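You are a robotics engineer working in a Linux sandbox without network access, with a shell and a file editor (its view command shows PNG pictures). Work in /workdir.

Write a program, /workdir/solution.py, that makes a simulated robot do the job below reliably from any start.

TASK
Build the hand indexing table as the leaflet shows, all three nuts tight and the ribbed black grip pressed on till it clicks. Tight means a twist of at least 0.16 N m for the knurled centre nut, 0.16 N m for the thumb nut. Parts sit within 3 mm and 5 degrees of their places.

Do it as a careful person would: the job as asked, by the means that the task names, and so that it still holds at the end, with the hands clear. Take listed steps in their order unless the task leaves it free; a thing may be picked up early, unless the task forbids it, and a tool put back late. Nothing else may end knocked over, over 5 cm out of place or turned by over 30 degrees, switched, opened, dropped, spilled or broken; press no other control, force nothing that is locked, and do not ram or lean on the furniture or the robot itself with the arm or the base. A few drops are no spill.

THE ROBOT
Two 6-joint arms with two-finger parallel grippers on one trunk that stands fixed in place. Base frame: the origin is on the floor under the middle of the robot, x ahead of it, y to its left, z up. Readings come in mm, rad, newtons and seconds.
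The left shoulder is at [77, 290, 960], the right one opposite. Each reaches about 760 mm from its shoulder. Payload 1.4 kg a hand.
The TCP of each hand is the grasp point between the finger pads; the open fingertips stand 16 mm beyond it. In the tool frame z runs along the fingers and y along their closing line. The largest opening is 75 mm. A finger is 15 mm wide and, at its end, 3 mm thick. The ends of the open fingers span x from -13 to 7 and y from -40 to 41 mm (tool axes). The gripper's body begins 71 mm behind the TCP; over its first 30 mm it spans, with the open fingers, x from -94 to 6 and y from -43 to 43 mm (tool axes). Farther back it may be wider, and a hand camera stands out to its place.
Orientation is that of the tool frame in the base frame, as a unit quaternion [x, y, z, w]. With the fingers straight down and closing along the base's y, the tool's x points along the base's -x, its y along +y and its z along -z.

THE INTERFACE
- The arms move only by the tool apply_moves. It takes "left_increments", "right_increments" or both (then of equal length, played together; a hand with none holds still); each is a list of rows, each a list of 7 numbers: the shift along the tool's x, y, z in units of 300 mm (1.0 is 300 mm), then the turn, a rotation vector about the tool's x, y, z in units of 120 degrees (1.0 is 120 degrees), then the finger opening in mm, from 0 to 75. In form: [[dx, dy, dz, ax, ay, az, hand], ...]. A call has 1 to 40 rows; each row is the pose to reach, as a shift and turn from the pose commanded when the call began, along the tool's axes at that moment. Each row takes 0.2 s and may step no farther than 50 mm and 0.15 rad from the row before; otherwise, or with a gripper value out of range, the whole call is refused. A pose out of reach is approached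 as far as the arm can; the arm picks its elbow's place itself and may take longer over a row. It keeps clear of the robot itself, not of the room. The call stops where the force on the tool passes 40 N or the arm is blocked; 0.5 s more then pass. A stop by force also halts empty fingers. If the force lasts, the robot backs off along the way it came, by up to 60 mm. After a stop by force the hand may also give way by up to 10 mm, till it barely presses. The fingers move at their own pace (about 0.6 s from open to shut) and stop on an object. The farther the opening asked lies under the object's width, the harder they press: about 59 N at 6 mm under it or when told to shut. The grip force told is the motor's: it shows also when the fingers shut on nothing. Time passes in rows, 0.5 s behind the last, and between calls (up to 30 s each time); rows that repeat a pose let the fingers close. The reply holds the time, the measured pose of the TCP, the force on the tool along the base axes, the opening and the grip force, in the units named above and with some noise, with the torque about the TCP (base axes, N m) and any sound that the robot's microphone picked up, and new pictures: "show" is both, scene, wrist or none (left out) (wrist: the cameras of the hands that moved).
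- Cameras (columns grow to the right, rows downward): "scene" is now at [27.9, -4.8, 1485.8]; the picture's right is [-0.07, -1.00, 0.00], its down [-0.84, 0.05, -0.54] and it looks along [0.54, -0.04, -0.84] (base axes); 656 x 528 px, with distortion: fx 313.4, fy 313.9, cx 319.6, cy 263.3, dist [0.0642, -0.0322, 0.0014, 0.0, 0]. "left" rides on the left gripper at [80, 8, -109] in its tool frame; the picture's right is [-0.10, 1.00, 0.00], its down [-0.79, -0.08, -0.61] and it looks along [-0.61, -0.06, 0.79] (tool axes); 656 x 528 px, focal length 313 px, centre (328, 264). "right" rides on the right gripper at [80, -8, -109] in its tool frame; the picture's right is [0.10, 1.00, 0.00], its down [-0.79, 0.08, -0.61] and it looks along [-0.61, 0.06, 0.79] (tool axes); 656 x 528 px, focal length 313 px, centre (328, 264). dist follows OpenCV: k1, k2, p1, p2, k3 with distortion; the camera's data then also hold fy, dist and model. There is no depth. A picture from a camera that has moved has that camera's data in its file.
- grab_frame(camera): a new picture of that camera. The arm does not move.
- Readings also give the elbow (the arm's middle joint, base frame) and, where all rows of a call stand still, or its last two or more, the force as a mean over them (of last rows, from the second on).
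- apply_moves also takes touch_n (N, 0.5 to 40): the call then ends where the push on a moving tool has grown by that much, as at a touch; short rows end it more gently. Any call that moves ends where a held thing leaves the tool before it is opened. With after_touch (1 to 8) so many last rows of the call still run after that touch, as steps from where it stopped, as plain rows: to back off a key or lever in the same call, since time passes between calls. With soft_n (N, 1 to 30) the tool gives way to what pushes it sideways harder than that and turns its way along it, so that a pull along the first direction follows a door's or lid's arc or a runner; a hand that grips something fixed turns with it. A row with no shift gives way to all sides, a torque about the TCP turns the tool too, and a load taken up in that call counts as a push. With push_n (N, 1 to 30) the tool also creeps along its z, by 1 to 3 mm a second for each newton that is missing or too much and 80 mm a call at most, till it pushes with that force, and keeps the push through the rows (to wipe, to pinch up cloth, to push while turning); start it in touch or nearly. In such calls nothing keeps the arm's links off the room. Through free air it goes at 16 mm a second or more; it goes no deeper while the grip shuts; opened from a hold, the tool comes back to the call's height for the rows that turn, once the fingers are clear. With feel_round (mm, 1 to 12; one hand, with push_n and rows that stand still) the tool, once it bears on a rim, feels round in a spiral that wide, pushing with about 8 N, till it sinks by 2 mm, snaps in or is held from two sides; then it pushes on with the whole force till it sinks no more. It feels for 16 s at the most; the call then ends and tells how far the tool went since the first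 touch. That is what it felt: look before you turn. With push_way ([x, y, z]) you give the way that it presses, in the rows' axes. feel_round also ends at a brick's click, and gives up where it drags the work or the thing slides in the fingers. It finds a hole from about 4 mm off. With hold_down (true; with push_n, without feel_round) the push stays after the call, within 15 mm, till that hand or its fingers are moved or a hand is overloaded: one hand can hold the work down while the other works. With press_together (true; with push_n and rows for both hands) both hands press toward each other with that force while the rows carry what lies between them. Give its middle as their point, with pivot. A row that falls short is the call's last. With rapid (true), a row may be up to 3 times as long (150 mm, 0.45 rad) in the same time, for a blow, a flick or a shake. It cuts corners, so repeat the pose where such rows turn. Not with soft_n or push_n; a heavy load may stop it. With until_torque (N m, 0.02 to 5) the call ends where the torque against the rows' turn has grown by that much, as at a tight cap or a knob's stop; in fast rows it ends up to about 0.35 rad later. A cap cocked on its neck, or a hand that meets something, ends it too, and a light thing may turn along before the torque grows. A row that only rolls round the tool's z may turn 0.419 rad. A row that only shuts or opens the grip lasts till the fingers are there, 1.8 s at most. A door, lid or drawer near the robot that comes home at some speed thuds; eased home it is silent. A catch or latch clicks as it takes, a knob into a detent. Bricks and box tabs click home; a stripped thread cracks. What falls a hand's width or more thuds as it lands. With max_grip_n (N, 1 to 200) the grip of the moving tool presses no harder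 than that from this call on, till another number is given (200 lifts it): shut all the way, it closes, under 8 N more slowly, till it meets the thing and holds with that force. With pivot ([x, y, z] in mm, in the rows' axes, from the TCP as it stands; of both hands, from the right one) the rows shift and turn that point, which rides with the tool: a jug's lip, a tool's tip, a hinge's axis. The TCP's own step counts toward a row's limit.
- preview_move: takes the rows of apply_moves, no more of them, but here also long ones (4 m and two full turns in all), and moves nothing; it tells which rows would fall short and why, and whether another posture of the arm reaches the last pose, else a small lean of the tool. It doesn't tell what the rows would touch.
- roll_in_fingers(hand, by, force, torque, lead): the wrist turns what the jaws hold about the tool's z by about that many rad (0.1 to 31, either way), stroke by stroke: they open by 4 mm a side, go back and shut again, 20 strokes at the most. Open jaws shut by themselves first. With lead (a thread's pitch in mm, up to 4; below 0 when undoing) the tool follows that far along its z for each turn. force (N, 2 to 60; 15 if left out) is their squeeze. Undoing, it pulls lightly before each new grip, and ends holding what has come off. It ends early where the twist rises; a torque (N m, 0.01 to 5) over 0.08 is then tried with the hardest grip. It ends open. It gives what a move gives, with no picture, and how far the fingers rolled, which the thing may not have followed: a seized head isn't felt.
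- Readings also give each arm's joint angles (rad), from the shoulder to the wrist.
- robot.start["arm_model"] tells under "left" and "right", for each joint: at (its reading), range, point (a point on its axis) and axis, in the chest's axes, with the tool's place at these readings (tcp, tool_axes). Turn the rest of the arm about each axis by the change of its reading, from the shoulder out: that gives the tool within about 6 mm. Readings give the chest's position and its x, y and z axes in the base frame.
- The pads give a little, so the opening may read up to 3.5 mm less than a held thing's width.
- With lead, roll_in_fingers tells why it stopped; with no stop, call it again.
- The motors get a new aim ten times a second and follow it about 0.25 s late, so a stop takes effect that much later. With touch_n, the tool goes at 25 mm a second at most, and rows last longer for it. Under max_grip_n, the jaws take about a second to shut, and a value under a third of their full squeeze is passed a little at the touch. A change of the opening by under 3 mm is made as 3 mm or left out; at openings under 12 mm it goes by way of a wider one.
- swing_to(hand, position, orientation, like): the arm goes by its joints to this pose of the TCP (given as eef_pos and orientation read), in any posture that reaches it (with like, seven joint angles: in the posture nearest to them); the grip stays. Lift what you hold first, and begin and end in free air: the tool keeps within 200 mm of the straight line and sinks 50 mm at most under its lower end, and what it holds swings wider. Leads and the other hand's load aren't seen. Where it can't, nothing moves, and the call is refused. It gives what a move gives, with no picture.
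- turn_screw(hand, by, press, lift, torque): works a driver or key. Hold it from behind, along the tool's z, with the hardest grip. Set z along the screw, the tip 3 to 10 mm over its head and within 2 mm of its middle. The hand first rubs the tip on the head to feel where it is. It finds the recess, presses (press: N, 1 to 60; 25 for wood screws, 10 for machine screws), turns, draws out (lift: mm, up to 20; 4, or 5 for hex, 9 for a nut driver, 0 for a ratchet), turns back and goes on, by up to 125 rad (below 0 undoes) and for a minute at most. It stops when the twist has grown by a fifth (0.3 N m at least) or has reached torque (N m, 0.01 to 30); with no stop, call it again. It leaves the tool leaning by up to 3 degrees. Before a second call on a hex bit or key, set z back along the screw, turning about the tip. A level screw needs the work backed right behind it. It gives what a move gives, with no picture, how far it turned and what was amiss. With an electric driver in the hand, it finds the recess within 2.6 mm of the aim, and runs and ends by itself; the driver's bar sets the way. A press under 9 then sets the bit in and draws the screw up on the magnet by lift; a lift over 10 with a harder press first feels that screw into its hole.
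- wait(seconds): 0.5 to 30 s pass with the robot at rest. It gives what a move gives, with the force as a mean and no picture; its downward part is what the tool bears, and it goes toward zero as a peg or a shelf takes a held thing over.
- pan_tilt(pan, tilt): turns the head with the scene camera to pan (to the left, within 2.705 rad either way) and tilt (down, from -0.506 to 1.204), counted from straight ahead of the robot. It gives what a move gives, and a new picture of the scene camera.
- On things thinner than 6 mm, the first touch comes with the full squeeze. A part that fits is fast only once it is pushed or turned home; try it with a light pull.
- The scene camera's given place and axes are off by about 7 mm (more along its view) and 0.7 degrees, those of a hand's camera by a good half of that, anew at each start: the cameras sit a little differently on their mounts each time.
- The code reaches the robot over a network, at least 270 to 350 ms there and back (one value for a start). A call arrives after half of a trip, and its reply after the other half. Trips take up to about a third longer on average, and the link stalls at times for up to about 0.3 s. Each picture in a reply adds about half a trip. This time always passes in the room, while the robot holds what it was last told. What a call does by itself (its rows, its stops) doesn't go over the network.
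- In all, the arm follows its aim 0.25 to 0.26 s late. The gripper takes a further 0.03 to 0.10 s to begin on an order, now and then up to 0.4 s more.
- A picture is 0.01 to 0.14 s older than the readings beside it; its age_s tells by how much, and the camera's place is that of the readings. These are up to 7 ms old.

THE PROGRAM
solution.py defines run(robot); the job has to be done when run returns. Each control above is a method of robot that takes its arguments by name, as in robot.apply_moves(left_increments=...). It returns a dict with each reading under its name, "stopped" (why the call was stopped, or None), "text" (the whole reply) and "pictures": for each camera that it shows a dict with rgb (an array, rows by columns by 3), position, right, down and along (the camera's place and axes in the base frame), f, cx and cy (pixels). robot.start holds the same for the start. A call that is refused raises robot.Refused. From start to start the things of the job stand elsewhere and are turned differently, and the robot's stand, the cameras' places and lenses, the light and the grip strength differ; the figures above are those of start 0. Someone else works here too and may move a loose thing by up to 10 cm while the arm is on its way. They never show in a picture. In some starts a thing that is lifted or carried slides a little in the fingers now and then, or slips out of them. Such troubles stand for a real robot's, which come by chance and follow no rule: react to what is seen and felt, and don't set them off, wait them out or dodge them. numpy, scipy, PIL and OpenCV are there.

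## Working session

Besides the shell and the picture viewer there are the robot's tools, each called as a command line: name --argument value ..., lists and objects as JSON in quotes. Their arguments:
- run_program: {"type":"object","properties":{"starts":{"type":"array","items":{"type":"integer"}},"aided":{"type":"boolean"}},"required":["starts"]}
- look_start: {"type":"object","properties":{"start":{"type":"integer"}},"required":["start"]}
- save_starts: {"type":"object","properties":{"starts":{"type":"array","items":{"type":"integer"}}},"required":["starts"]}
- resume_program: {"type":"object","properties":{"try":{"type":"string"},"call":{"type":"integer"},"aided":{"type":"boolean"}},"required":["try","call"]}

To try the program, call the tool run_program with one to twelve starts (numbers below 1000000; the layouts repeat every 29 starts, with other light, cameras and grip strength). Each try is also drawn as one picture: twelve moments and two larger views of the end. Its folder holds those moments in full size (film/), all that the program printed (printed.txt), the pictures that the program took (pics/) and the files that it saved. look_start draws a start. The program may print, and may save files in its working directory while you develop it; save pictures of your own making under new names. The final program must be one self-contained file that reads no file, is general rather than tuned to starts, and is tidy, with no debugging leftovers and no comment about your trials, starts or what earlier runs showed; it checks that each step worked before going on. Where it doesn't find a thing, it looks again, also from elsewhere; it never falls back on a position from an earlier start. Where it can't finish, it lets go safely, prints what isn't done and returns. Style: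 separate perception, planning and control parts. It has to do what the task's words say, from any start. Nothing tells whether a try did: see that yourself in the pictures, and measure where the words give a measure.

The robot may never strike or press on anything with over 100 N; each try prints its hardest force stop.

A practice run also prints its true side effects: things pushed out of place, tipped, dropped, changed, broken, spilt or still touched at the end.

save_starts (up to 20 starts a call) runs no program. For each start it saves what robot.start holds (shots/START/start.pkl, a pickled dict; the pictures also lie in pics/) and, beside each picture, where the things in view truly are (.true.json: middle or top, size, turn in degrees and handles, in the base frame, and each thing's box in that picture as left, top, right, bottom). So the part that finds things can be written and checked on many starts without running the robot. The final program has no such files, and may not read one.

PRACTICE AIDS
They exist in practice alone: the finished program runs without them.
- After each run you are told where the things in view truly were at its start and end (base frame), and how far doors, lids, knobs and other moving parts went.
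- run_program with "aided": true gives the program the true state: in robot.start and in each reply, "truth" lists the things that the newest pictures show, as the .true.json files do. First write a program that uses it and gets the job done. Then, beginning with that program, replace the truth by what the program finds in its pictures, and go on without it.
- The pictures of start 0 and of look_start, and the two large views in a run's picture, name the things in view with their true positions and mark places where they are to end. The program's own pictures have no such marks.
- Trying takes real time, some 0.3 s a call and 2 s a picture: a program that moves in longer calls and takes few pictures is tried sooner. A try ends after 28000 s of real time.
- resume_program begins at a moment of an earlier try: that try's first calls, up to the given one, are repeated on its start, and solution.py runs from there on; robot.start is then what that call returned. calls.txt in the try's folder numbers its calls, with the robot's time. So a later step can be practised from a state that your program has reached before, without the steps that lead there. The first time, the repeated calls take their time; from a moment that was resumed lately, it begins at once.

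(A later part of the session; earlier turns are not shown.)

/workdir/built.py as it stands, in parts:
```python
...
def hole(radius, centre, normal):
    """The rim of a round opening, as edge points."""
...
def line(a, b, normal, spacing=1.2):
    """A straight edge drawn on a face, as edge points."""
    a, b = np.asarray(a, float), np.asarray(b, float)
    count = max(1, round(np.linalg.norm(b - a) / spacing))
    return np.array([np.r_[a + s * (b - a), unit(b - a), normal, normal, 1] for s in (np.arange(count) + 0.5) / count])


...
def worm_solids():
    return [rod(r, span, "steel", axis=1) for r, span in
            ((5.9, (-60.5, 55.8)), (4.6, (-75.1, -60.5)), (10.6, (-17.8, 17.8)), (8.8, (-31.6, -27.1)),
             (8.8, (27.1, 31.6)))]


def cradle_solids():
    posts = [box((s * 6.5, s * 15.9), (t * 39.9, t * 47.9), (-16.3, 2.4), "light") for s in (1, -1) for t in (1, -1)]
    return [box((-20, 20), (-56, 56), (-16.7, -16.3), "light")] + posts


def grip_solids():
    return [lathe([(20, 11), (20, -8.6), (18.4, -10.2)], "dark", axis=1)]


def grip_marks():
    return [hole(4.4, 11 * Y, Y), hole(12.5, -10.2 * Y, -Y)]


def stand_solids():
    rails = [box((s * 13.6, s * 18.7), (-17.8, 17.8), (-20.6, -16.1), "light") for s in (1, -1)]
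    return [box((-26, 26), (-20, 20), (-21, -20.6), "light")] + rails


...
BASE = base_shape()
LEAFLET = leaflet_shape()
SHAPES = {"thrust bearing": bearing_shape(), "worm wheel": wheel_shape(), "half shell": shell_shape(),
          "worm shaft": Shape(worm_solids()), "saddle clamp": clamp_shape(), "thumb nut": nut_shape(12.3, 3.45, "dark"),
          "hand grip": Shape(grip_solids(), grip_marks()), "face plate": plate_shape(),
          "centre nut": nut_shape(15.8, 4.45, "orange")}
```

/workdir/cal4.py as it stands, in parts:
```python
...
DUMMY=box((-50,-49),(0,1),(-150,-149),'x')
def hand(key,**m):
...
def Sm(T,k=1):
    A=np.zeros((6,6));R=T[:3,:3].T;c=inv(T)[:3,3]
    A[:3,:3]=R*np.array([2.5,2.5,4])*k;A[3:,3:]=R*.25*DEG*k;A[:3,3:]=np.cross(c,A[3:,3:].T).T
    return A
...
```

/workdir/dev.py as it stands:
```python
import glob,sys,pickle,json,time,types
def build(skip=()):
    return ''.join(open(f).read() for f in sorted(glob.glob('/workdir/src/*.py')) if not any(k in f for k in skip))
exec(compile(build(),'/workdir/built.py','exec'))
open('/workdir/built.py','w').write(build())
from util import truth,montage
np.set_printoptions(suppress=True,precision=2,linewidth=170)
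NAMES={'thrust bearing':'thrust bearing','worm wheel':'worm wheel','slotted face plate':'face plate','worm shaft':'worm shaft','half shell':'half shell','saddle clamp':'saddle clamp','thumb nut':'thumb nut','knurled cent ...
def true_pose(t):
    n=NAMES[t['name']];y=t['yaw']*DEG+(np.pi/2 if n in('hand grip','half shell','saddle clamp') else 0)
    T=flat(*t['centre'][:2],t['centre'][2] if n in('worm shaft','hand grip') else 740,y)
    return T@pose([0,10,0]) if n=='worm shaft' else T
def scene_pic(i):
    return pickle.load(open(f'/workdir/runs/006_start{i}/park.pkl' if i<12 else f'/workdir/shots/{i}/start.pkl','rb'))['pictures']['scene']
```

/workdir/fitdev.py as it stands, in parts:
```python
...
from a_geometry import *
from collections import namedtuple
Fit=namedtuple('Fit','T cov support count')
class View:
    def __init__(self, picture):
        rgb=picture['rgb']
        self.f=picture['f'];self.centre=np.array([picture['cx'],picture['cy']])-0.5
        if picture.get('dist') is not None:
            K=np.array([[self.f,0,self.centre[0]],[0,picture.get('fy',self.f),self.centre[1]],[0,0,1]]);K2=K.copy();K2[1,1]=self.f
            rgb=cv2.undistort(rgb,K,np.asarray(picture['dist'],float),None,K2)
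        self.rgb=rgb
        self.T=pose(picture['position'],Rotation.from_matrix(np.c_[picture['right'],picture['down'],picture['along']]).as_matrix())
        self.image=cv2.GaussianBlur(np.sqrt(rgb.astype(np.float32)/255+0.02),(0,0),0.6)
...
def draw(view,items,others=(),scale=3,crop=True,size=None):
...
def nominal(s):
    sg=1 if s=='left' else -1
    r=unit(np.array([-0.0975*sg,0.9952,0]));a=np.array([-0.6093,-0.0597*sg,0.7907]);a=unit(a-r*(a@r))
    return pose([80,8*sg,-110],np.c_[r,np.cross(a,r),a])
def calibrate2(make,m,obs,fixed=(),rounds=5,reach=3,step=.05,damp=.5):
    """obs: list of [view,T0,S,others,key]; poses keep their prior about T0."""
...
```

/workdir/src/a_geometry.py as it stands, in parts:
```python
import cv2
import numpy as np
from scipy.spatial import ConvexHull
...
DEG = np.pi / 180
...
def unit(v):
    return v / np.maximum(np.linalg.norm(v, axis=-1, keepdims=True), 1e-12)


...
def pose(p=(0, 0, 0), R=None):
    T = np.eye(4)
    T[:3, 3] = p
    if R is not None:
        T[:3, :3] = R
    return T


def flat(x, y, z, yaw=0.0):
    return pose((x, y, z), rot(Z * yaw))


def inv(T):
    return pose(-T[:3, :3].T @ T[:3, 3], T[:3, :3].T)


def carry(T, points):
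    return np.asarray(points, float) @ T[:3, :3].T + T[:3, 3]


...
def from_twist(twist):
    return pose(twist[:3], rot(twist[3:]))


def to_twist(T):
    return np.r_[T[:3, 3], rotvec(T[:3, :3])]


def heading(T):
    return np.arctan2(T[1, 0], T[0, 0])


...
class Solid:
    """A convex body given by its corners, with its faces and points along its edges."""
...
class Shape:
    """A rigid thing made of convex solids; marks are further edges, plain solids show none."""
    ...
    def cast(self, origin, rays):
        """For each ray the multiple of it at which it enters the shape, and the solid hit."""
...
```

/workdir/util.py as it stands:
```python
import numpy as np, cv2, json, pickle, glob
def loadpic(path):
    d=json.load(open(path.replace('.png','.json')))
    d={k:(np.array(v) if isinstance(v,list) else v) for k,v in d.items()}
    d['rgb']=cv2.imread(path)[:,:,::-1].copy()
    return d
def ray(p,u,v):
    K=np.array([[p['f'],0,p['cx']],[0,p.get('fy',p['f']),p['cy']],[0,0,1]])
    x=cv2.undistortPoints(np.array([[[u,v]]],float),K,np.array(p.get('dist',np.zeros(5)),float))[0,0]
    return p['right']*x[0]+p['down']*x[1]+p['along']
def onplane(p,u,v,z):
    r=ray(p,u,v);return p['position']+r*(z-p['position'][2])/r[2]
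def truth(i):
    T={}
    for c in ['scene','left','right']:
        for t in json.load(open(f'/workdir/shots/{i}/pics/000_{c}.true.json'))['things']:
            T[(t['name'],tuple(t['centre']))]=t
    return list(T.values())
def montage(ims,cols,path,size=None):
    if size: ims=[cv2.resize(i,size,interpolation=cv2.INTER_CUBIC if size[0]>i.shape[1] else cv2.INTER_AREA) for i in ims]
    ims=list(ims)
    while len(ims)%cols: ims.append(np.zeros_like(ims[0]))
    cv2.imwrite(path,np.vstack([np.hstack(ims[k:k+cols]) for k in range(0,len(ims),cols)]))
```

View /workdir/pics/l.png

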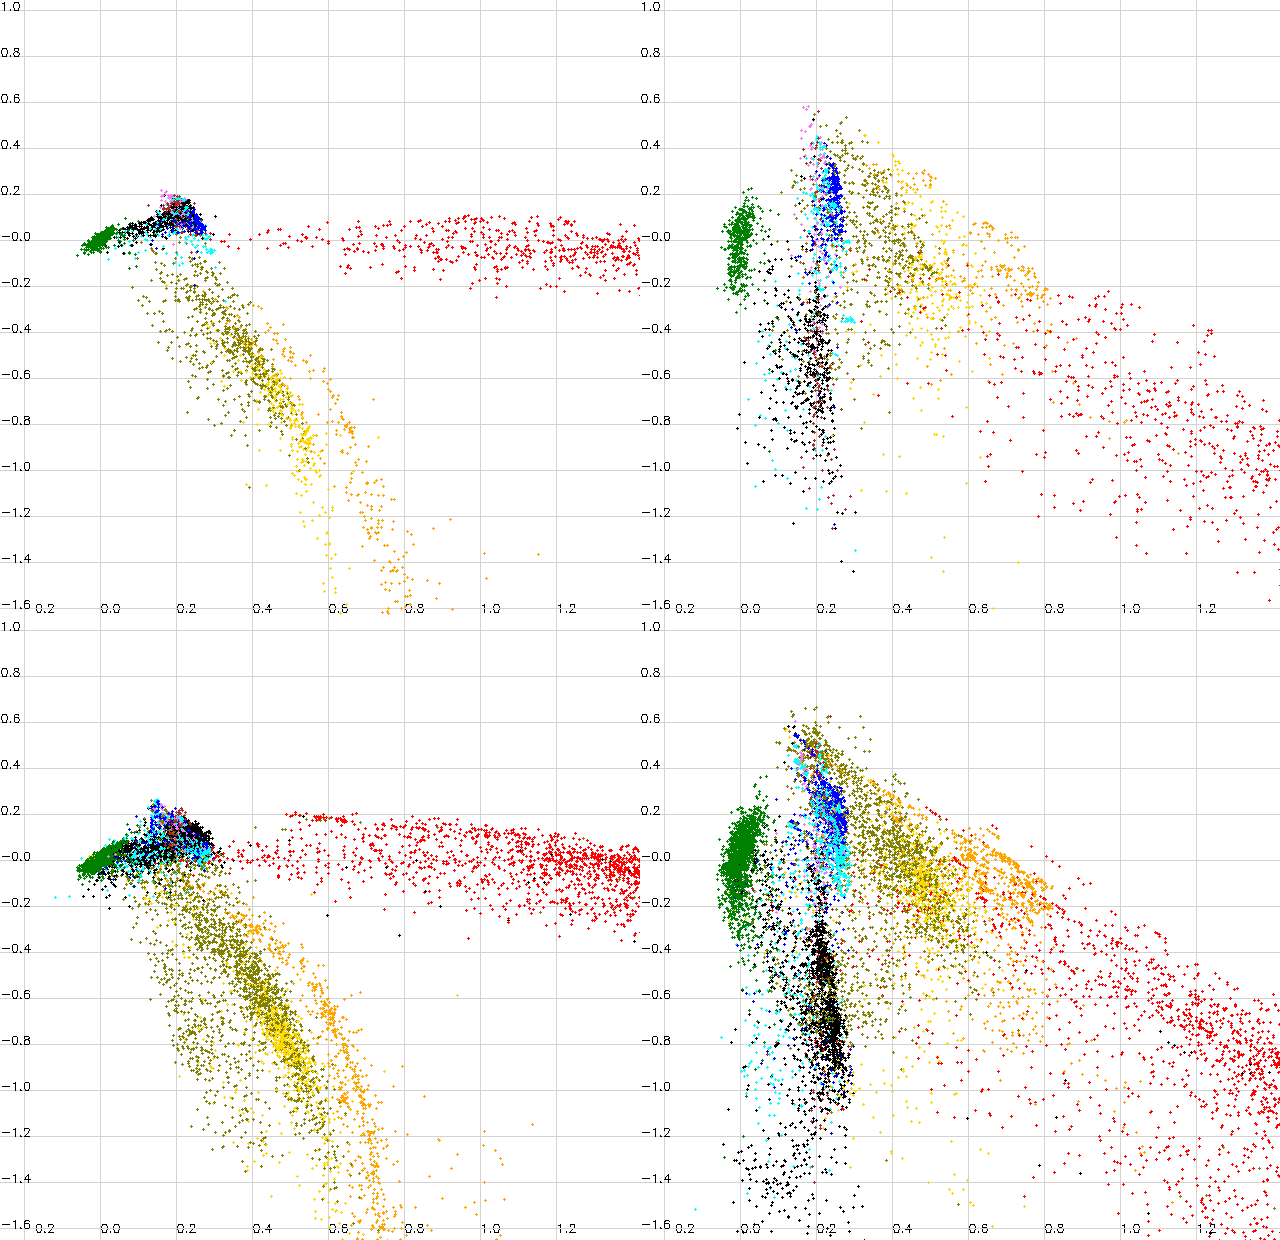

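```bash
cd /workdir; export OMP_NUM_THREADS=1 OPENBLAS_NUM_THREADS=1; python3 - <<'E'
s=open('src/a_geometry.py').read()
s=s.replace("import cv2\n","from collections import namedtuple\nfrom dataclasses import dataclass, field\nfrom functools import cached_property, lru_cache\n\nimport cv2\n",1)
open('src/a_geometry.py','w').write(s)
E
cat > src/c_vision.py <<'E'


# ======================================================================================
# Perception I: one picture. Colours tell roughly where a thing is, edges tell exactly.
# A "body" is a pair of a shape and its pose; here poses are in the camera's frame.
# ======================================================================================

COLOURS = ["bench", "light", "steel", "grey", "dark", "red", "brass", "orange"]
Fit = namedtuple("Fit", "T cov support count")


def ramp(value, low, high):
    return np.clip((value - low) / (high - low), 0, 1)


def root(cov):
    values, vectors = np.linalg.eigh(cov)
    return vectors * np.sqrt(np.maximum(values, 1e-12))


class View:
    """A picture without distortion; T is the pose of its camera."""

    def __init__(self, picture):
        self.rgb, self.f = picture["rgb"], picture["f"]
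        self.centre = np.array([picture["cx"], picture["cy"]]) - 0.5
        if picture.get("dist") is not None:
            given, ideal = (np.array([[self.f, 0, self.centre[0]], [0, fy, self.centre[1]], [0, 0, 1]])
                            for fy in (picture.get("fy", self.f), self.f))
            self.rgb = cv2.undistort(self.rgb, given, np.asarray(picture["dist"], float), None, ideal)
        axes = np.c_[picture["right"], picture["down"], picture["along"]]
        self.T = pose(picture["position"], Rotation.from_matrix(axes).as_matrix())
        self.size = np.array(self.rgb.shape[1::-1])
        self.image = cv2.GaussianBlur(np.sqrt(self.rgb.astype(np.float32) / 255 + 0.02), (0, 0), 0.6)

    def project(self, points):
        return points[..., :2] / np.maximum(points[..., 2:], 1) * self.f + self.centre

    def rays(self, pixels):
        return np.concatenate([(pixels - self.centre) / self.f, np.ones(pixels.shape[:-1] + (1,))], -1)

    def shows(self, pixels, border=3):
        return ((pixels > border) & (pixels < self.size - 1 - border)).all(-1)

    @staticmethod
    def sample(image, pixels):
        pixels = pixels.astype(np.float32)
        return cv2.remap(image, pixels[..., 0], pixels[..., 1], cv2.INTER_LINEAR, borderMode=cv2.BORDER_REPLICATE)

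    @cached_property
    def colours(self):
        """How well each pixel suits each of COLOURS, judged against the green bench near it."""
        r, g, b = cv2.split(np.log(cv2.GaussianBlur(self.rgb.astype(np.float32), (0, 0), 0.6) + 8))
        tones = np.dstack([r - g, b - g, g])
        lit = g > min(np.log(50), np.median(g))
        green = lit & (r - g < np.percentile((r - g)[lit], 2) + 0.09)
        sums = cv2.GaussianBlur(np.dstack([tones, np.ones_like(g)]) * green[..., None], (0, 0), 25)
        bench = (sums[..., :3] + 0.02 * np.median(tones[green], axis=0)) / (sums[..., 3:] + 0.02)
        redness, blueness, brightness = cv2.split((tones - bench).astype(np.float32))
        red = ramp(redness + 0.6 * blueness, 0.33, 0.48)
        warm = ramp(-blueness, 0.1, 0.25) * (1 - red)
        orange = ramp(redness - 0.75 + 0.58 * np.exp(1.4 * blueness), -0.04, 0.04)
        black = ramp(-brightness, 0.55, 0.85) * (1 - red)
        neutral = ramp(redness, 0.06, 0.15) * (1 - warm) * (1 - red)
        light = neutral * ramp(brightness, -0.3, -0.05)
        dark = np.maximum(neutral * ramp(-brightness, 0.1, 0.35), black)
        glint = neutral * ramp(brightness, 0.15, 0.4)
        other = np.maximum.reduce([ramp(redness, 0.06, 0.15), warm, black])
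        return np.dstack([1 - other, light, np.maximum(light, 0.4 * other * (1 - warm) * (1 - red)),
                          neutral * (0.5 + 0.5 * ramp(blueness, 0.08, 0.18)), dark, red,
                          np.maximum(warm * (1 - 0.6 * orange), 0.5 * glint), warm * (0.3 + 0.7 * orange)])

    @cached_property
    def edge_directions(self):
        """The picture's gradient directions, as doubled angles so that both polarities count."""
        image = cv2.GaussianBlur(self.image, (0, 0), 1.0)
        gx, gy = cv2.Sobel(image, -1, 1, 0) / 8, cv2.Sobel(image, -1, 0, 1) / 8
        xx, xy, yy = (gx * gx).sum(2), (gx * gy).sum(2), (gy * gy).sum(2)
        return cv2.GaussianBlur(np.dstack([xx - yy, 2 * xy]) / (xx + yy + 0.02 ** 2)[..., None], (0, 0), 1.2)

    def cover(self, bodies, grow=2):
        """The pixels that the bodies take up."""
        mask = np.zeros(self.rgb.shape[:2], np.uint8)
        for shape, T in bodies:
            for solid in shape.solids:
                points = carry(T, solid.corners)
                if points[:, 2].max() > 20:
                    points[:, 2] = np.maximum(points[:, 2], 5)
                    cv2.fillConvexPoly(mask, cv2.convexHull(self.project(points).round().astype(np.int32)), 1)
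        return cv2.dilate(mask, np.ones((2 * grow + 1,) * 2, np.uint8)) > 0


def template(view, shape, T):
    """Points on a body with the colour each should show, and points of the bench round it."""
    outline = view.project(carry(T, shape.corners))
    step = max(0.7, np.sqrt(cv2.contourArea(cv2.convexHull(outline.astype(np.float32))) / 130))
    low, high = outline.min(0) - 3 * step, outline.max(0) + 3 * step
    step = max(step, np.sqrt(np.prod(high - low) / 2500))
    pixels = np.stack(np.meshgrid(*(np.arange(a, b, step) for a, b in zip(low, high))), -1)
    rays, back = view.rays(pixels).reshape(-1, 3), inv(T)
    depth, solid = shape.cast(back[:3, 3], rays @ back[:3, :3].T)
    inside = np.isfinite(depth)
    near = cv2.dilate(inside.reshape(pixels.shape[:2]).astype(np.uint8), np.ones((5, 5), np.uint8)).ravel() > 0
    colour = np.where(inside, np.array([COLOURS.index(c) for c in shape.colours])[solid], 0)
    return (rays * np.where(inside, depth, T[2, 3])[:, None])[near], colour[near]


def likeness(view, points, colour, hidden):
    """How well a template, laid at each of several places, suits the picture: 0 to 1."""
    pixels = view.project(points)
    u, v = np.moveaxis(np.clip(pixels.round(), 0, view.size - 1).astype(int), -1, 0)
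    seen = view.shows(pixels) & ~hidden[v, u]
    suits = view.colours[v, u, colour] * seen
    body, bench = colour > 0, colour == 0
    share = seen[..., body].sum(-1) / max(1, body.sum())
    within = suits[..., body].sum(-1) / (seen[..., body].sum(-1) + 1)
    around = (suits[..., bench].sum(-1) + 3) / (seen[..., bench].sum(-1) + 5)
    return within * around * ramp(share, 0.1, 0.7) * (0.8 + 0.2 * share)


def search(view, shape, rest, turns, low, high, hidden, count=4):
    """The best (likeness, pose in the room) of a shape that lies as in rest, within a rectangle."""
    corners = carry(rest, shape.corners)
    extent, middle = np.ptp(corners, axis=0), (corners.min(0) + corners.max(0)) / 2
    step = np.clip(extent[:2].min() / 7, 2.5, 8)
    yaws = np.linspace(*turns, 1 + int(np.ptp(turns) * extent[:2].max() / (3 * step)))
    places = np.mgrid[low[0]:high[0]:step, low[1]:high[1]:step, 0:1].reshape(3, -1).T
    camera = inv(view.T)
    centres = carry(camera, places + middle * Z)
    pixels = view.project(centres)
    ahead = view.shows(pixels) & (centres[:, 2] > extent.max() / 2 + 30)
    places, pixels = places[ahead], pixels[ahead].astype(int)
    hint = view.colours[..., [COLOURS.index(c) for c in set(shape.colours)]].max(2) * ~hidden
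    places = places[cv2.blur(hint, (7, 7))[pixels[:, 1], pixels[:, 0]] > 0.2]
    scores, best_yaws = np.zeros(len(places)), np.zeros(len(places))
    cells = (places[:, :2] // 80) @ [1, 1000]
    for cell in np.unique(cells):
        group = np.flatnonzero(cells == cell)
        centre = places[group].mean(0)
        shifts = (places[group] - centre) @ camera[:3, :3].T
        for yaw in yaws:
            points, colour = template(view, shape, camera @ flat(*centre, yaw) @ pose(-middle * [1, 1, 0]) @ rest)
            score = likeness(view, points + shifts[:, None], colour, hidden)
            best_yaws[group] = np.where(score > scores[group], yaw, best_yaws[group])
            scores[group] = np.maximum(score, scores[group])
    found = []
    while len(found) < count and scores.max(initial=0) > 0.15:
        k = scores.argmax()
        found.append((scores[k], flat(*places[k], best_yaws[k]) @ pose(-middle * [1, 1, 0]) @ rest))
        scores[np.linalg.norm(places - places[k], axis=1) < 0.6 * extent[:2].max()] = 0
    return found


def edge_normals(view, T, edges):
    along = unit(view.project(carry(T, edges[:, :3] + 0.05 * edges[:, 3:6])) - view.project(carry(T, edges[:, :3])))
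    return np.c_[-along[:, 1], along[:, 0]]


def visible_edges(view, shape, T, others=()):
    """A body's creases and outlines that neither it nor the other bodies hide."""
    eye, edges = inv(T)[:3, 3], shape.edges
    a, b = ((edges[:, k:k + 3] * (eye - edges[:, :3])).sum(1) > 0 for k in (6, 9))
    edges = edges[(a != b) | (a & (edges[:, 12] > 0))]
    points = carry(T, edges[:, :3])
    keep = (points[:, 2] > 20) & view.shows(view.project(points))
    edges, points = edges[keep], points[keep]
    keep = shape.cast(eye, edges[:, :3] - eye)[0] > 1 - 1 / points[:, 2]
    edges, points = edges[keep], points[keep]
    pixels, normals, depth = view.project(points), edge_normals(view, T, edges), points[:, 2:]
    keep = np.ones(len(edges), bool)
    for other, place in others:
        back = inv(place)
        for side in (-2, 2):
            rays = (view.rays(pixels + side * normals) * depth) @ back[:3, :3].T
            keep &= other.cast(back[:3, 3], rays)[0] > 1 - 1.5 / depth[:, 0]
    return edges[keep]


def edge_candidates(view, pixels, normals, reach):
    """Offsets and strengths of the four clearest picture edges across each model edge."""
    steps, along = np.arange(-reach - 1, reach + 1.01, 0.5), np.c_[normals[:, 1], -normals[:, 0]]
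    at = pixels[:, None] + steps[:, None] * normals[:, None]
    a, b, c = (view.sample(view.image, at + k * along[:, None]) for k in (-1.2, 0, 1.2))
    mean = (a + b + c) / 3
    slope = np.linalg.norm(mean[:, 2:] - mean[:, :-2], axis=2)
    sideways = np.linalg.norm(a - c, axis=2)[:, 2:-2] / 2.4
    left, peak, right = slope[:, :-2], slope[:, 1:-1], slope[:, 2:]
    strength = (peak > left) * (peak >= right) * peak ** 4
    strength /= (peak ** 2 + 0.03 ** 2) * (peak ** 2 + 4 * sideways ** 2 + 1e-9)
    offset = steps[2:-2] + 0.25 * (left - right) / np.minimum(left - 2 * peak + right, -1e-6)
    best = np.argsort(-strength, axis=1)[:, :4]
    strength = np.take_along_axis(strength, best, 1)
    return np.where(strength > 0, np.take_along_axis(offset, best, 1), 0), strength


def edge_motion(view, T, edges, normals):
    """Pixels that each edge moves across itself for a twist of the body."""
    points = carry(T, edges[:, :3])
    gain = (np.c_[normals, -(normals * points[:, :2]).sum(1) / points[:, 2]] * view.f / points[:, 2:]) @ T[:3, :3]
    return np.c_[gain, np.cross(edges[:, :3], gain)]


def slide(view, shape, T, cov, others, reach):
    """The pose moved to where its edges, slid over the picture by up to reach pixels, lie best."""
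    edges = visible_edges(view, shape, T, others)
    if len(edges) < 8:
        return T
    edges = edges[::max(1, len(edges) // 250)]
    n, spread = edge_normals(view, T, edges), root(cov)
    shifts = np.mgrid[-reach:reach + 1:1.5, -reach:reach + 1:1.5].reshape(2, -1).T
    found = view.sample(view.edge_directions, view.project(carry(T, edges[:, :3]))[:, None] + shifts)
    agreement = found[..., 0] * (n[:, :1] ** 2 - n[:, 1:] ** 2) + found[..., 1] * 2 * n[:, :1] * n[:, 1:]
    J, weight = edge_motion(view, T, edges, n) @ spread, 10 / len(edges)
    wanted = n @ shifts[agreement.mean(0).argmax()]
    return T @ from_twist(spread @ np.linalg.solve(np.eye(6) + weight * J.T @ J, weight * J.T @ wanted))


def fit_edges(view, shape, guess, cov, others=(), reaches=(8, 4, 2.5), start=None):
    """The likeliest pose of a body, given a guess with the covariance of its twist."""
    spread = root(cov)
    u = np.zeros(6) if start is None else np.linalg.solve(spread, to_twist(inv(guess) @ start))
    for reach in reaches:
        T = guess @ from_twist(spread @ u)
        edges = visible_edges(view, shape, T, others)
        if len(edges) < 12:
            return Fit(guess, cov, 0.0, 0)
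        normals = edge_normals(view, T, edges)
        offset, strength = edge_candidates(view, view.project(carry(T, edges[:, :3])), normals, reach)
        J, change = edge_motion(view, T, edges, normals) @ spread, np.zeros(6)
        for sigma in np.geomspace(reach / 2, max(0.45, reach / 8), 10):
            weight = strength * np.exp(-0.5 * ((offset - (J @ change)[:, None]) / sigma) ** 2)
            weight /= (weight.sum(1, keepdims=True) + 0.25) * sigma ** 2 * (1 + len(edges) / 150)
            information = np.eye(6) + (J.T * weight.sum(1)) @ J
            change = np.linalg.solve(information, J.T @ (weight * offset).sum(1) - u)
        u = u + change
    support = (strength * np.exp(-0.5 * ((offset - (J @ change)[:, None]) / 0.6) ** 2)).max(1).mean()
    return Fit(guess @ from_twist(spread @ u), spread @ np.linalg.solve(information, spread.T), support, len(edges))


def locate(view, shape, guess, cov, others=(), reach=12):
    """fit_edges from the guess itself and from the best slide of it; the better of the two."""
    starts = (None, slide(view, shape, guess, cov, others, reach))
    return max((fit_edges(view, shape, guess, cov, others, (6, 3.5, 2.5), start) for start in starts),
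               key=lambda fit: fit.support)
E
cat > t4.py <<'E'
from dev import *
HELD={'worm shaft':(Shape(worm_solids()+cradle_solids()),20),'hand grip':(Shape(grip_solids()+stand_solids(),grip_marks()),24)}
STRIP=Shape([Solid([(x,y,z) for x,z in ((0,0),(25,0),(25,50)) for y in(-210,210)],'light',spacing=6)])
ORDER=[('face plate',1,(0,0)),('worm shaft',1,(-.9,.9)),('worm wheel',1,(0,0)),('hand grip',1,(-.9,.9)),('thrust bearing',1,(0,0)),('saddle clamp',2,(0,np.pi)),('centre nut',1,(0,0)),('half shell',2,(0,np.pi)),('thumb nut',2,(0,0))]
out={}
for i in map(int,sys.argv[1:]) if sys.argv[1:] else range(29):
    t0=time.time();v=View(scene_pic(i));cam=inv(v.T);known=[];hid=v.cover([])
    r=search(v,BASE,pose([0,0,740]),(-.3,.3),(250,-300),(800,450),hid);s,B=r[0]
    f=locate(v,BASE,cam@B,np.diag([8,8,.1,.001,.001,.08])**2,(),4);B=v.T@f.T;known.append((BASE,f.T))
    r2=search(v,STRIP,pose([0,0,740]),(-.4,.4),B[:2,3]+[60,-300],B[:2,3]+[420,300],v.cover(known));L=r2[0][1]
    g=locate(v,LEAFLET,cam@L,np.diag([8,15,.1,.001,.001,.05])**2,(),6);L=v.T@g.T;known.append((LEAFLET,g.T))
    TR=truth(i);tl=[t for t in TR if 'table leaflet' in t['name']]
    line_=f"{i} base {s:.2f}/{r[1][0] if len(r)>1 else 0:.2f} {f.support:.2f} {B[:2,3].round()} {heading(B)/DEG:.1f} L {r2[0][0]:.2f} {g.support:.2f} {L[:2,3].round()} {heading(L)/DEG:.0f} "+(str((carry(L,[96.5,0,0])-tl[0]['centre'])[:2].round()) if tl else '')
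    err=[]
    for n,c,turns in ORDER:
        sh,z=HELD.get(n,(SHAPES[n],0))
        r=search(v,sh,pose([0,0,740+z]),turns,(170,-560),(850,620),v.cover(known,1))
        tp=[true_pose(t)[:2,3] for t in TR if NAMES.get(t['name'])==n]
        e=[min([np.linalg.norm(T[:2,3]-p) for p in tp]+[999]) for s,T in r]
        line_+=' |'+n[-5:]+' '+','.join(f"{int(s*100)}{'' if d<28 else '!'}" for (s,T),d in zip(r[:c+1],e))
        known+=[(sh,cam@T) for s,T in r[:c]]
    print(line_,'%.1fs'%(time.time()-t0));out[i]=(B,L)
if not sys.argv[1:]: pickle.dump(out,open('layouts.pkl','wb'))
E
python3 t4.py
```

```text
0 base 0.79/0.39 0.54 [557.  24.] -0.2 L 0.48 0.65 [707.  82.] 1  |plate 84,45! |shaft 80,42! |wheel 75,30! | grip 74,37! |aring 68,43! |clamp 52,41,31 |e nut 45,26 |shell 61,45,35 |b nut 75,67,50! 12.9s
1 base 0.81/0.36 0.40 [440. -16.] -0.2 L 0.50 0.60 [611.  72.] -5 [-19.  17.] |plate 86,41! |shaft 74,39! |wheel 79,32! | grip 72!,40! |aring 74,40! |clamp 51,45!,32 |e nut 29,25! |shell 72,61,34 |b nut 80,66,36! 10.5s
2 base 0.75/0.37 0.53 [463. 127.] -0.0 L 0.49 0.64 [657. 139.] 5  |plate 85,44! |shaft 77,45! |wheel 74,26! | grip 74,42! |aring 74,44! |clamp 48,43,30! |e nut 42,35 |shell 62,45,34 |b nut 76,70,32! 11.2s
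3 base 0.78/0.38 0.50 [438. 120.] -0.5 L 0.46 0.51 [621. 101.] -3  |plate 81,45! |shaft 82,44! |wheel 75,30! | grip 72,39! |aring 69,45! |clamp 52,51,30! |e nut 43,34! |shell 69,63,37 |b nut 69,67,31! 11.5s
4 base 0.77/0.37 0.51 [553. 125.] 0.4 L 0.49 0.54 [752.  63.] 4  |plate 80,46! |shaft 80,45! |wheel 65,32! | grip 75,38! |aring 65,45! |clamp 45,43,31 |e nut 41,34 |shell 65,48,35 |b nut 63,58,26 11.7s
5 base 0.81/0.33 0.53 [462. 173.] 0.3 L 0.44 0.49 [629.  39.] 5  |plate 82,46! |shaft 74,48! |wheel 52,26! | grip 70,33! |aring 60,46! |clamp 45,41,29! |e nut 40,27 |shell 68,63,34 |b nut 75,57,33! 9.7s
6 base 0.74/0.40 0.53 [553.  79.] -0.6 L 0.53 0.55 [735. 102.] 3  |plate 81,47! |shaft 77,44! |wheel 68,26! | grip 72,40! |aring 75,44! |clamp 53,52,30! |e nut 43,37 |shell 65,55,35 |b nut 73,47,26! 12.1s
7 base 0.84/0.39 0.58 [449.  78.] -0.2 L 0.46 0.58 [600.  71.] -3  |plate 87,43! |shaft 79,39! |wheel 77,58! | grip 64,41! |aring 65,46! |clamp 48,48,30! |e nut 20!,19! |shell 62,42!,40! |b nut 67,66,33! 11.6s
8 base 0.74/0.38 0.40 [513. -26.] -0.5 L 0.44 0.41 [646. -96.] 3  |plate 80,46! |shaft 74,39! |wheel 66,47! | grip 78,44! |aring 69,31! |clamp 45,40,33 |e nut 38,25 |shell 58,54,33 |b nut 78,78,32 12.5s
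9 base 0.79/0.41 0.55 [495.  74.] 0.3 L 0.48 0.65 [666.  52.] 14  |plate 84,45! |shaft 79,42! |wheel 73,33! | grip 72,39! |aring 75,43! |clamp 48,45,31 |e nut 48,30! |shell 65,57,35 |b nut 78,70,28! 11.9s
10 base 0.77/0.45 0.46 [536.  26.] 0.5 L 0.47 0.66 [699. -95.] 3  |plate 82,42! |shaft 67,41! |wheel 79,28! | grip 59,38! |aring 69,37! |clamp 53,48,30 |e nut 33,23! |shell 74,39,35! |b nut 68,64,51! 11.6s
11 base 0.76/0.35 0.55 [556. 129.] 1.0 L 0.48 0.77 [698. 233.] 1  |plate 83,48! |shaft 81,43! |wheel 58,34! | grip 73,42! |aring 71,44! |clamp 47,43,29! |e nut 40,34 |shell 58,50,33 |b nut 75,48,24! 13.5s
12 base 0.81/0.39 0.52 [539. 186.] 0.1 L 0.41 0.45 [713. 111.] 8  |plate 48!,46! |shaft 77,51! |wheel 73,41! | grip 66,43! |aring 71,43! |clamp 47,30!,28! |e nut 36,26! |shell 61,57,35! |b nut 76,67,49! 13.7sTraceback (most recent call last):
  File "/workdir/t4.py", line 10, in <module>
    r2=search(v,STRIP,pose([0,0,740]),(-.4,.4),B[:2,3]+[60,-300],B[:2,3]+[420,300],v.cover(known));L=r2[0][1]
                                                                                                     ~~^^^
IndexError: list index out of range
```

```bash
cd /workdir; export OMP_NUM_THREADS=1 OPENBLAS_NUM_THREADS=1; python3 - <<'E'
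s=open('src/c_vision.py').read()
a=s.index('def template(');b=s.index('def likeness')
s=s[:a]+'''def template(view, shape, T):
    """Points on a body with the colour each should show, and points of the bench round it."""
    outline = view.project(carry(T, shape.corners))
    step = max(0.7, np.sqrt(cv2.contourArea(cv2.convexHull(outline.astype(np.float32))) / 130),
               np.sqrt(np.prod(np.ptp(outline, axis=0)) / 1200))
    blur = round(1.6 / step)
    low, high = outline.min(0) - (blur + 2.5) * step, outline.max(0) + (blur + 3) * step
    pixels = np.stack(np.meshgrid(*(np.arange(a, b, step) for a, b in zip(low, high))), -1)
    rays, back = view.rays(pixels).reshape(-1, 3), inv(T)
    depth, solid = shape.cast(back[:3, 3], rays @ back[:3, :3].T)
    inside = np.isfinite(depth)
    away = cv2.distanceTransform((~inside).reshape(pixels.shape[:2]).astype(np.uint8), cv2.DIST_L2, 3).ravel()
    keep = inside | ((away > blur + 0.5) & (away < blur + 2.5))
    colour = np.where(inside, np.array([COLOURS.index(c) for c in shape.colours])[solid], 0)
    return (rays * np.where(inside, depth, T[2, 3])[:, None])[keep], colour[keep]


'''+s[b:]
s=s.replace("""            scores[group] = np.maximum(score, scores[group])
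""","""            scores[group] = np.maximum(score, scores[group])
            if score.max() < 0.1:
                break
""")
s=s.replace("""        black = ramp(""","""        clipped = ramp(r, np.log(240), np.log(255))
        black = ramp(""").replace("warm * (0.3 + 0.7 * orange)])","warm * (0.5 + 0.5 * np.maximum(orange, 0.8 * clipped))])").replace("(1 - 0.6 * orange)","(1 - 0.5 * orange)")
s=s.replace("""    hint = view.colours[..., [COLOURS.index(c) for c in set(shape.colours)]].max(2) * ~hidden
    places = places[cv2.blur(hint, (7, 7))[pixels[:, 1], pixels[:, 0]] > 0.2]
""","""    hint = view.colours[..., COLOURS.index(shape.colours[0])] * ~hidden
    places = places[cv2.blur(hint, (7, 7))[pixels[:, 1], pixels[:, 0]] > 0.2]
""")
open('src/c_vision.py','w').write(s)
s=open('t4.py').read()
s=s.replace(";L=r2[0][1]","\n    if not r2: print(i,'no leaflet',B[:2,3],s,f.support);continue\n    L=r2[0][1]")
open('t4.py','w').write(s)
E
python3 t4.py
```

```text
0 base 0.80/0.37 0.54 [557.  24.] -0.3 L 0.48 0.65 [707.  82.] 1  |plate 87,50! |shaft 89,46! |wheel 95,32! | grip 81,30! |aring 74,48! |clamp 91,91,45 |e nut 89,41! |shell 87,60,45 |b nut 75,75,47! 9.2s
1 base 0.80/0.35 0.40 [440. -16.] -0.0 L 0.48 0.60 [611.  72.] -5 [-19.  17.] |plate 90,40! |shaft 77,40! |wheel 92,33! | grip 77!,41! |aring 77,43! |clamp 92!,92,40 |e nut 69,39! |shell 90,89,42 |b nut 78,60,47! 7.8s
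2 base 0.75/0.35 0.53 [463. 127.] -0.0 L 0.49 0.64 [657. 139.] 5  |plate 92,55! |shaft 85,51! |wheel 88,28! | grip 84,47! |aring 77,60! |clamp 93,91,36! |e nut 92,41! |shell 88,57,47 |b nut 81,68,33! 9.1s
3 base 0.78/0.38 0.50 [438. 120.] -0.4 L 0.46 0.51 [621. 101.] -3  |plate 88,51! |shaft 89,53! |wheel 92,36! | grip 83,39! |aring 75,47! |clamp 94,90,39 |e nut 93,39! |shell 89,85,39 |b nut 67,67,32! 10.6s
4 base 0.78/0.39 0.51 [553. 125.] 0.4 L 0.48 0.54 [752.  63.] 4  |plate 89,60! |shaft 89,53! |wheel 82,39! | grip 86,33! |aring 74,50! |clamp 88,87,37! |e nut 95,41! |shell 88,63,41 |b nut 67,56,31 10.8s
5 base 0.78/0.39 0.53 [462. 173.] 0.4 L 0.45 0.49 [629.  39.] 5  |plate 94,60! |shaft 85,49! |wheel 72,27! | grip 79,38! |aring 74,48! |clamp 93,91,38! |e nut 92,41! |shell 93,91,41! |b nut 70,60,34! 9.3s
6 base 0.77/0.40 0.53 [553.  79.] -0.6 L 0.53 0.55 [735. 102.] 3  |plate 91,57! |shaft 85,49! |wheel 90,27! | grip 80,44! |aring 76,65! |clamp 86,84,35! |e nut 77,43! |shell 88,65,51 |b nut 71,53,27 8.0s
7 base 0.85/0.43 0.58 [449.  78.] -0.2 L 0.48 0.57 [600.  71.] -4  |plate 93,55! |shaft 87,44! |wheel 93,64! | grip 64,40! |aring 71,49! |clamp 95,93,33! |e nut 70,40! |shell 86,85,46! |b nut 70,67,34! 9.2s
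8 base 0.73/0.41 0.40 [513. -26.] -0.5 L 0.46 0.54 [664. -94.] 4  |plate 92,49! |shaft 90,42! |wheel 89,51! | grip 85,44! |aring 79,32! |clamp 95,76,38 |e nut 79,42! |shell 92,89,45 |b nut 86,82,35 9.4s
9 base 0.82/0.41 0.55 [495.  74.] 0.2 L 0.49 0.65 [666.  52.] 14  |plate 93,56! |shaft 86,48! |wheel 90,37! | grip 78,38! |aring 77,48! |clamp 84,82,34! |e nut 87,40! |shell 90,79,40 |b nut 80,77,31! 9.2s
10 base 0.74/0.47 0.46 [536.  26.] 0.5 L 0.48 0.66 [699. -95.] 3  |plate 84,44! |shaft 65,44! |wheel 88,28! | grip 62,41! |aring 69,48! |clamp 87,85,44! |e nut 74,39! |shell 87,42,40! |b nut 66,63,55! 10.4s
11 base 0.77/0.37 0.55 [556. 129.] 1.1 L 0.50 0.77 [698. 233.] 1  |plate 92,59! |shaft 94,52! |wheel 77,43! | grip 80,43! |aring 78,47! |clamp 93,87,38! |e nut 93,40! |shell 90,74,38 |b nut 71,46,30 9.8s
12 base 0.82/0.37 0.52 [539. 186.] 0.1 L 0.40 0.44 [713. 111.] 8  |plate 61!,46! |shaft 86,55! |wheel 85,46! | grip 74,51! |aring 76,48! |clamp 89,36!,34! |e nut 51,43! |shell 81,75,42 |b nut 77,70,57! 9.7s
13 no leaflet [444.39 117.79] 0.7617015955060886 0.41449271742470367
14 base 0.44/0.38 0.18 [495.  22.] -11.8 L 0.28 0.11 [ 721. -181.] 16  |plate 80,55! |shaft 83,42! |wheel 94,23! | grip 50!,42! |aring 76,44! |clamp 93,93,36! |e nut 34!,22! |shell 59,29!,28 |b nut 64,56,56! 8.6s
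15 base 0.66/0.36 0.54 [445.  79.] 0.2 L 0.31 0.29 [639. -73.] 4  |plate 55!,51 |shaft 86,48! |wheel 90,25! | grip 76,47! |aring 75,53! |clamp 94,89,38 |e nut 91,38! |shell 91,68,39 |b nut 74,70,47! 7.4s
16 base 0.53/0.34 0.41 [511.  79.] -0.0 L 0.26 0.34 [695.  -9.] -0  |plate 57!,42! |shaft 62,39! |wheel 73,29! | grip 82,47! |aring 45!,40! |clamp 91,38,35! |e nut 92,38! |shell 93,89,38 |b nut 77,76,56! 6.7s
17 base 0.73/0.38 0.56 [446.  25.] -0.3 L 0.22 0.09 [550.   9.] 23 [-28. -66.] |plate 49!,46 |shaft 55,46! |wheel 91,44! | grip 50!,48! |aring 79,49! |clamp 86,35!,34 |e nut 93,40! |shell 93,84,42 |b nut 78,75,61! 6.6s
18 base 0.54/0.40 0.28 [506.  30.] 4.9 L 0.40 0.35 [697. -98.] 5  |plate 58!,50 |shaft 86,48! |wheel 47,30! | grip 83,39! |aring 74,44! |clamp 92,66,33 |e nut 40!,26! |shell 21!,20!,20! |b nut 76,72,63! 9.4s
19 base 0.48/0.40 0.43 [442.  14.] -1.0 L 0.17 0.43 [616.  80.] -4  |plate 90,55! |shaft 92,46! |wheel 93,38! | grip 83,54! |aring 47!,43! |clamp 94,34! |e nut 90,43! |shell 87,39,37 |b nut 82,67,56! 4.9s
20 no leaflet [498.46  60.39] 0.394116923204505 0.1354595126465832
21 base 0.67/0.38 0.45 [490. 126.] 0.6 L 0.26 0.50 [675.  58.] 6  |plate 92,59! |shaft 81,45! |wheel 34,19! | grip 53!,51! |aring 77,47! |clamp 92,84,37 |e nut 42!,39! |shell 82,34,29 |b nut 79,58!,57! 7.5s
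22 base 0.52/0.40 0.46 [570. 134.] 0.7 L 0.27 0.22 [711.  29.] 5  |plate 71,60! |shaft 46!,36! |wheel 36!,26! | grip 82,44! |aring 73,49! |clamp 94,93,38! |e nut 47,44! |shell 86,46,37 |b nut 74,67,65! 7.5s
23 base 0.75/0.40 0.48 [546.  14.] -0.1 L 0.33 0.30 [731.  -2.] 10  |plate 57!,40! |shaft 66,41! |wheel 72,36! | grip 47!,46! |aring 80,41! |clamp 90,82,43 |e nut 84,41! |shell 89,43,38 |b nut 66,55,52! 7.6s
24 base 0.58/0.39 0.43 [517. 125.] -0.3 L 0.27 0.30 [724. 113.] 3  |plate 94,58! |shaft 44!,38! |wheel 90,30! | grip 84,47! |aring 63!,50! |clamp 92,37!,30! |e nut 44,33! |shell 61,34,24! |b nut 78,72,56! 7.1s
25 base 0.75/0.40 0.54 [555. 121.] 0.3 L 0.40 0.60 [731. 191.] -3  |plate 56!,48! |shaft 88,50! |wheel 68,29! | grip 79,41! |aring 55!,54 |clamp 93,92,36! |e nut 78,39! |shell 92,73,46 |b nut 82,68,59! 8.6s
26 no leaflet [461.87 172.78] 0.5575543611737377 0.3422847927314273
27 base 0.38/0.34 0.16 [481.  21.] 16.1 L 0.21 0.49 [707. -54.] -3  |plate 62,53! |shaft 89,41! |wheel 89,24! | grip 76,44! |aring 42!,33! |clamp 95,36,34! |e nut 92,35! |shell 80,40,28! |b nut 57!,57!,55! 6.7s
28 base 0.60/0.32 0.35 [444. -25.] 0.3 L 0.28 0.14 [ 567. -189.] -18  |plate 70,39! |shaft 36!,35! |wheel 86,37! | grip 54!,46! |aring 56!,47! |clamp 94,94,38 |e nut 91,41! |shell 92,37,33 |b nut 81,73,65! 5.1s
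```

```bash
cd /workdir; export OMP_NUM_THREADS=1 OPENBLAS_NUM_THREADS=1; cat > cal8.py <<'E'
from cal4 import *
import fitdev
old=pickle.load(open('hand.pkl','rb'))
def hand2(key,**m):
    side,w=key;M=[]
    for s in (1,-1):
        def P(n): return (m[n+'x'],s*(m[n+'y']+w/2),m[n+'z'])
        for names,nn in (('tkl',X),('fi',X),('pqr',-s*Y)):
            M+=[line(P(a),P(b),nn) for a,b in zip(names,names[1:])]
        M.append(line(P('f'),P('t'),X))
    M+=[hole(m['hr'],np.array([m['hx'],y*m['hy'],m['hz']]),-Z) for y in (-1,0,1)]*3
    return Shape([],M,[DUMMY])
m=dict(hx=1.75,hy=20,hz=-79.7,hr=1.1)
for n in 'tklfipqr':
    for c in 'xyz': m[n+c]=(old['a'+n+c]+old['b'+n+c])/2
obs=[]
for i in range(0,29):
    d=pickle.load(open(f'shots/{i}/start.pkl','rb'))
    for s in('left','right'):
        T=inv(nominal(s));obs.append([View(d['pictures'][s]),T,Sm(T),(),(s,75.)])
pri={'left':np.array([-0.55,2.13,-0.7,0,0.08,0.23]),'right':np.array([4.29,-1.53,-5.4,-0.27,-0.05,-0.33])}
for e in pickle.load(open(f'runs/005_start17/log.pkl','rb')):
    if e['tag']=='fingers' and e['w'] in(15,45,75):
        s=e['side'];T=inv(nominal(s)@from_twist(pri[s]*[1,1,1,DEG,DEG,DEG]))
        obs+=[[View(e['rep']['pictures'][s]),T,Sm(T,.08),(),(s,e['w'])]]*4
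H={key:hand(key,**old) for key in set(o[4] for o in obs)}
ref=[best(o[0],H[o[4]],o[1],o[2]) for o in obs]
st={id(o[0]):f.T for o,f in zip(obs,ref)}
oc=fitdev.coarse;fitdev.coarse=lambda v,*a:st[id(v)]
out=calibrate2(hand2,m,obs,['tz','fz','iz','pz','qz','rz'],5,2.5,damp=3)
H={key:hand2(key,**m) for key in set(o[4] for o in obs)}
out2=[best(o[0],H[o[4]],o[1],o[2]) for o in obs[:58]]
D=lambda F:np.array([to_twist(o[1]@inv(f.T)) for o,f in zip(obs[:58],F)])*[1,1,1,57,57,57]
a,b,c=D(ref),D(out),D(out2)
print(b.mean(0),b.std(0));print('vs old',(a-b).mean(0),(a-b).std(0));print('fresh',np.abs(c-b).max(0));print(b[34:36]);print(np.array([f.support for f in out2]))
montage([draw(obs[i][0],[(hand2(obs[i][4],**m),out[i].T)],size=700) for i in (35,74)],2,'pics/l.png')
E
python3 cal8.py
```

```text
support 0.719 {'hx': 2.13, 'hy': 19.94, 'hz': -79.97, 'hr': 1.08, 'tx': 6.33, 'ty': 2.36, 'tz': 15.0, 'kx': 5.84, 'ky': 7.48, 'kz': -11.31, 'lx': 6.3, 'ly': 23.6, 'lz': -51.2, 'fx': 5.44, 'fy': -0.69, 'fz': 15.0, 'ix': 8.86, 'iy': 2.55, 'iz': -50.0, 'px': -5.89, 'py': -0.08, 'pz': 15.0, 'qx': -23.57, 'qy': 0.31, 'qz': -5.0, 'rx': -39.59, 'ry': 1.63, 'rz': -22.0}
[ 0.43 -0.08  0.93  0.07  0.03  0.02] [2.17 2.21 3.97 0.21 0.23 0.25]
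vs old [ 0.01 -0.08  0.21 -0.06  0.    0.02] [0.07 0.1  0.08 0.04 0.01 0.03]
fresh [0.88 0.56 1.56 0.2  0.31 0.2 ]
[[-0.4   2.34 -0.98  0.05  0.02  0.37]
 [ 4.52 -1.46 -5.42 -0.23 -0.18 -0.29]]
[0.38 0.4  0.55 0.71 0.67 0.49 0.63 0.4  0.41 0.67 0.68 0.7  0.7  0.4  0.7  0.56 0.73 0.48 0.73 0.74 0.39 0.74 0.66 0.69 0.71 0.66 0.69 0.66 0.7  0.71 0.49 0.43 0.72
 0.75 0.73 0.45 0.45 0.7  0.7  0.68 0.65 0.72 0.45 0.68 0.44 0.7  0.7  0.67 0.69 0.71 0.71 0.73 0.72 0.73 0.71 0.73 0.68 0.72]
```

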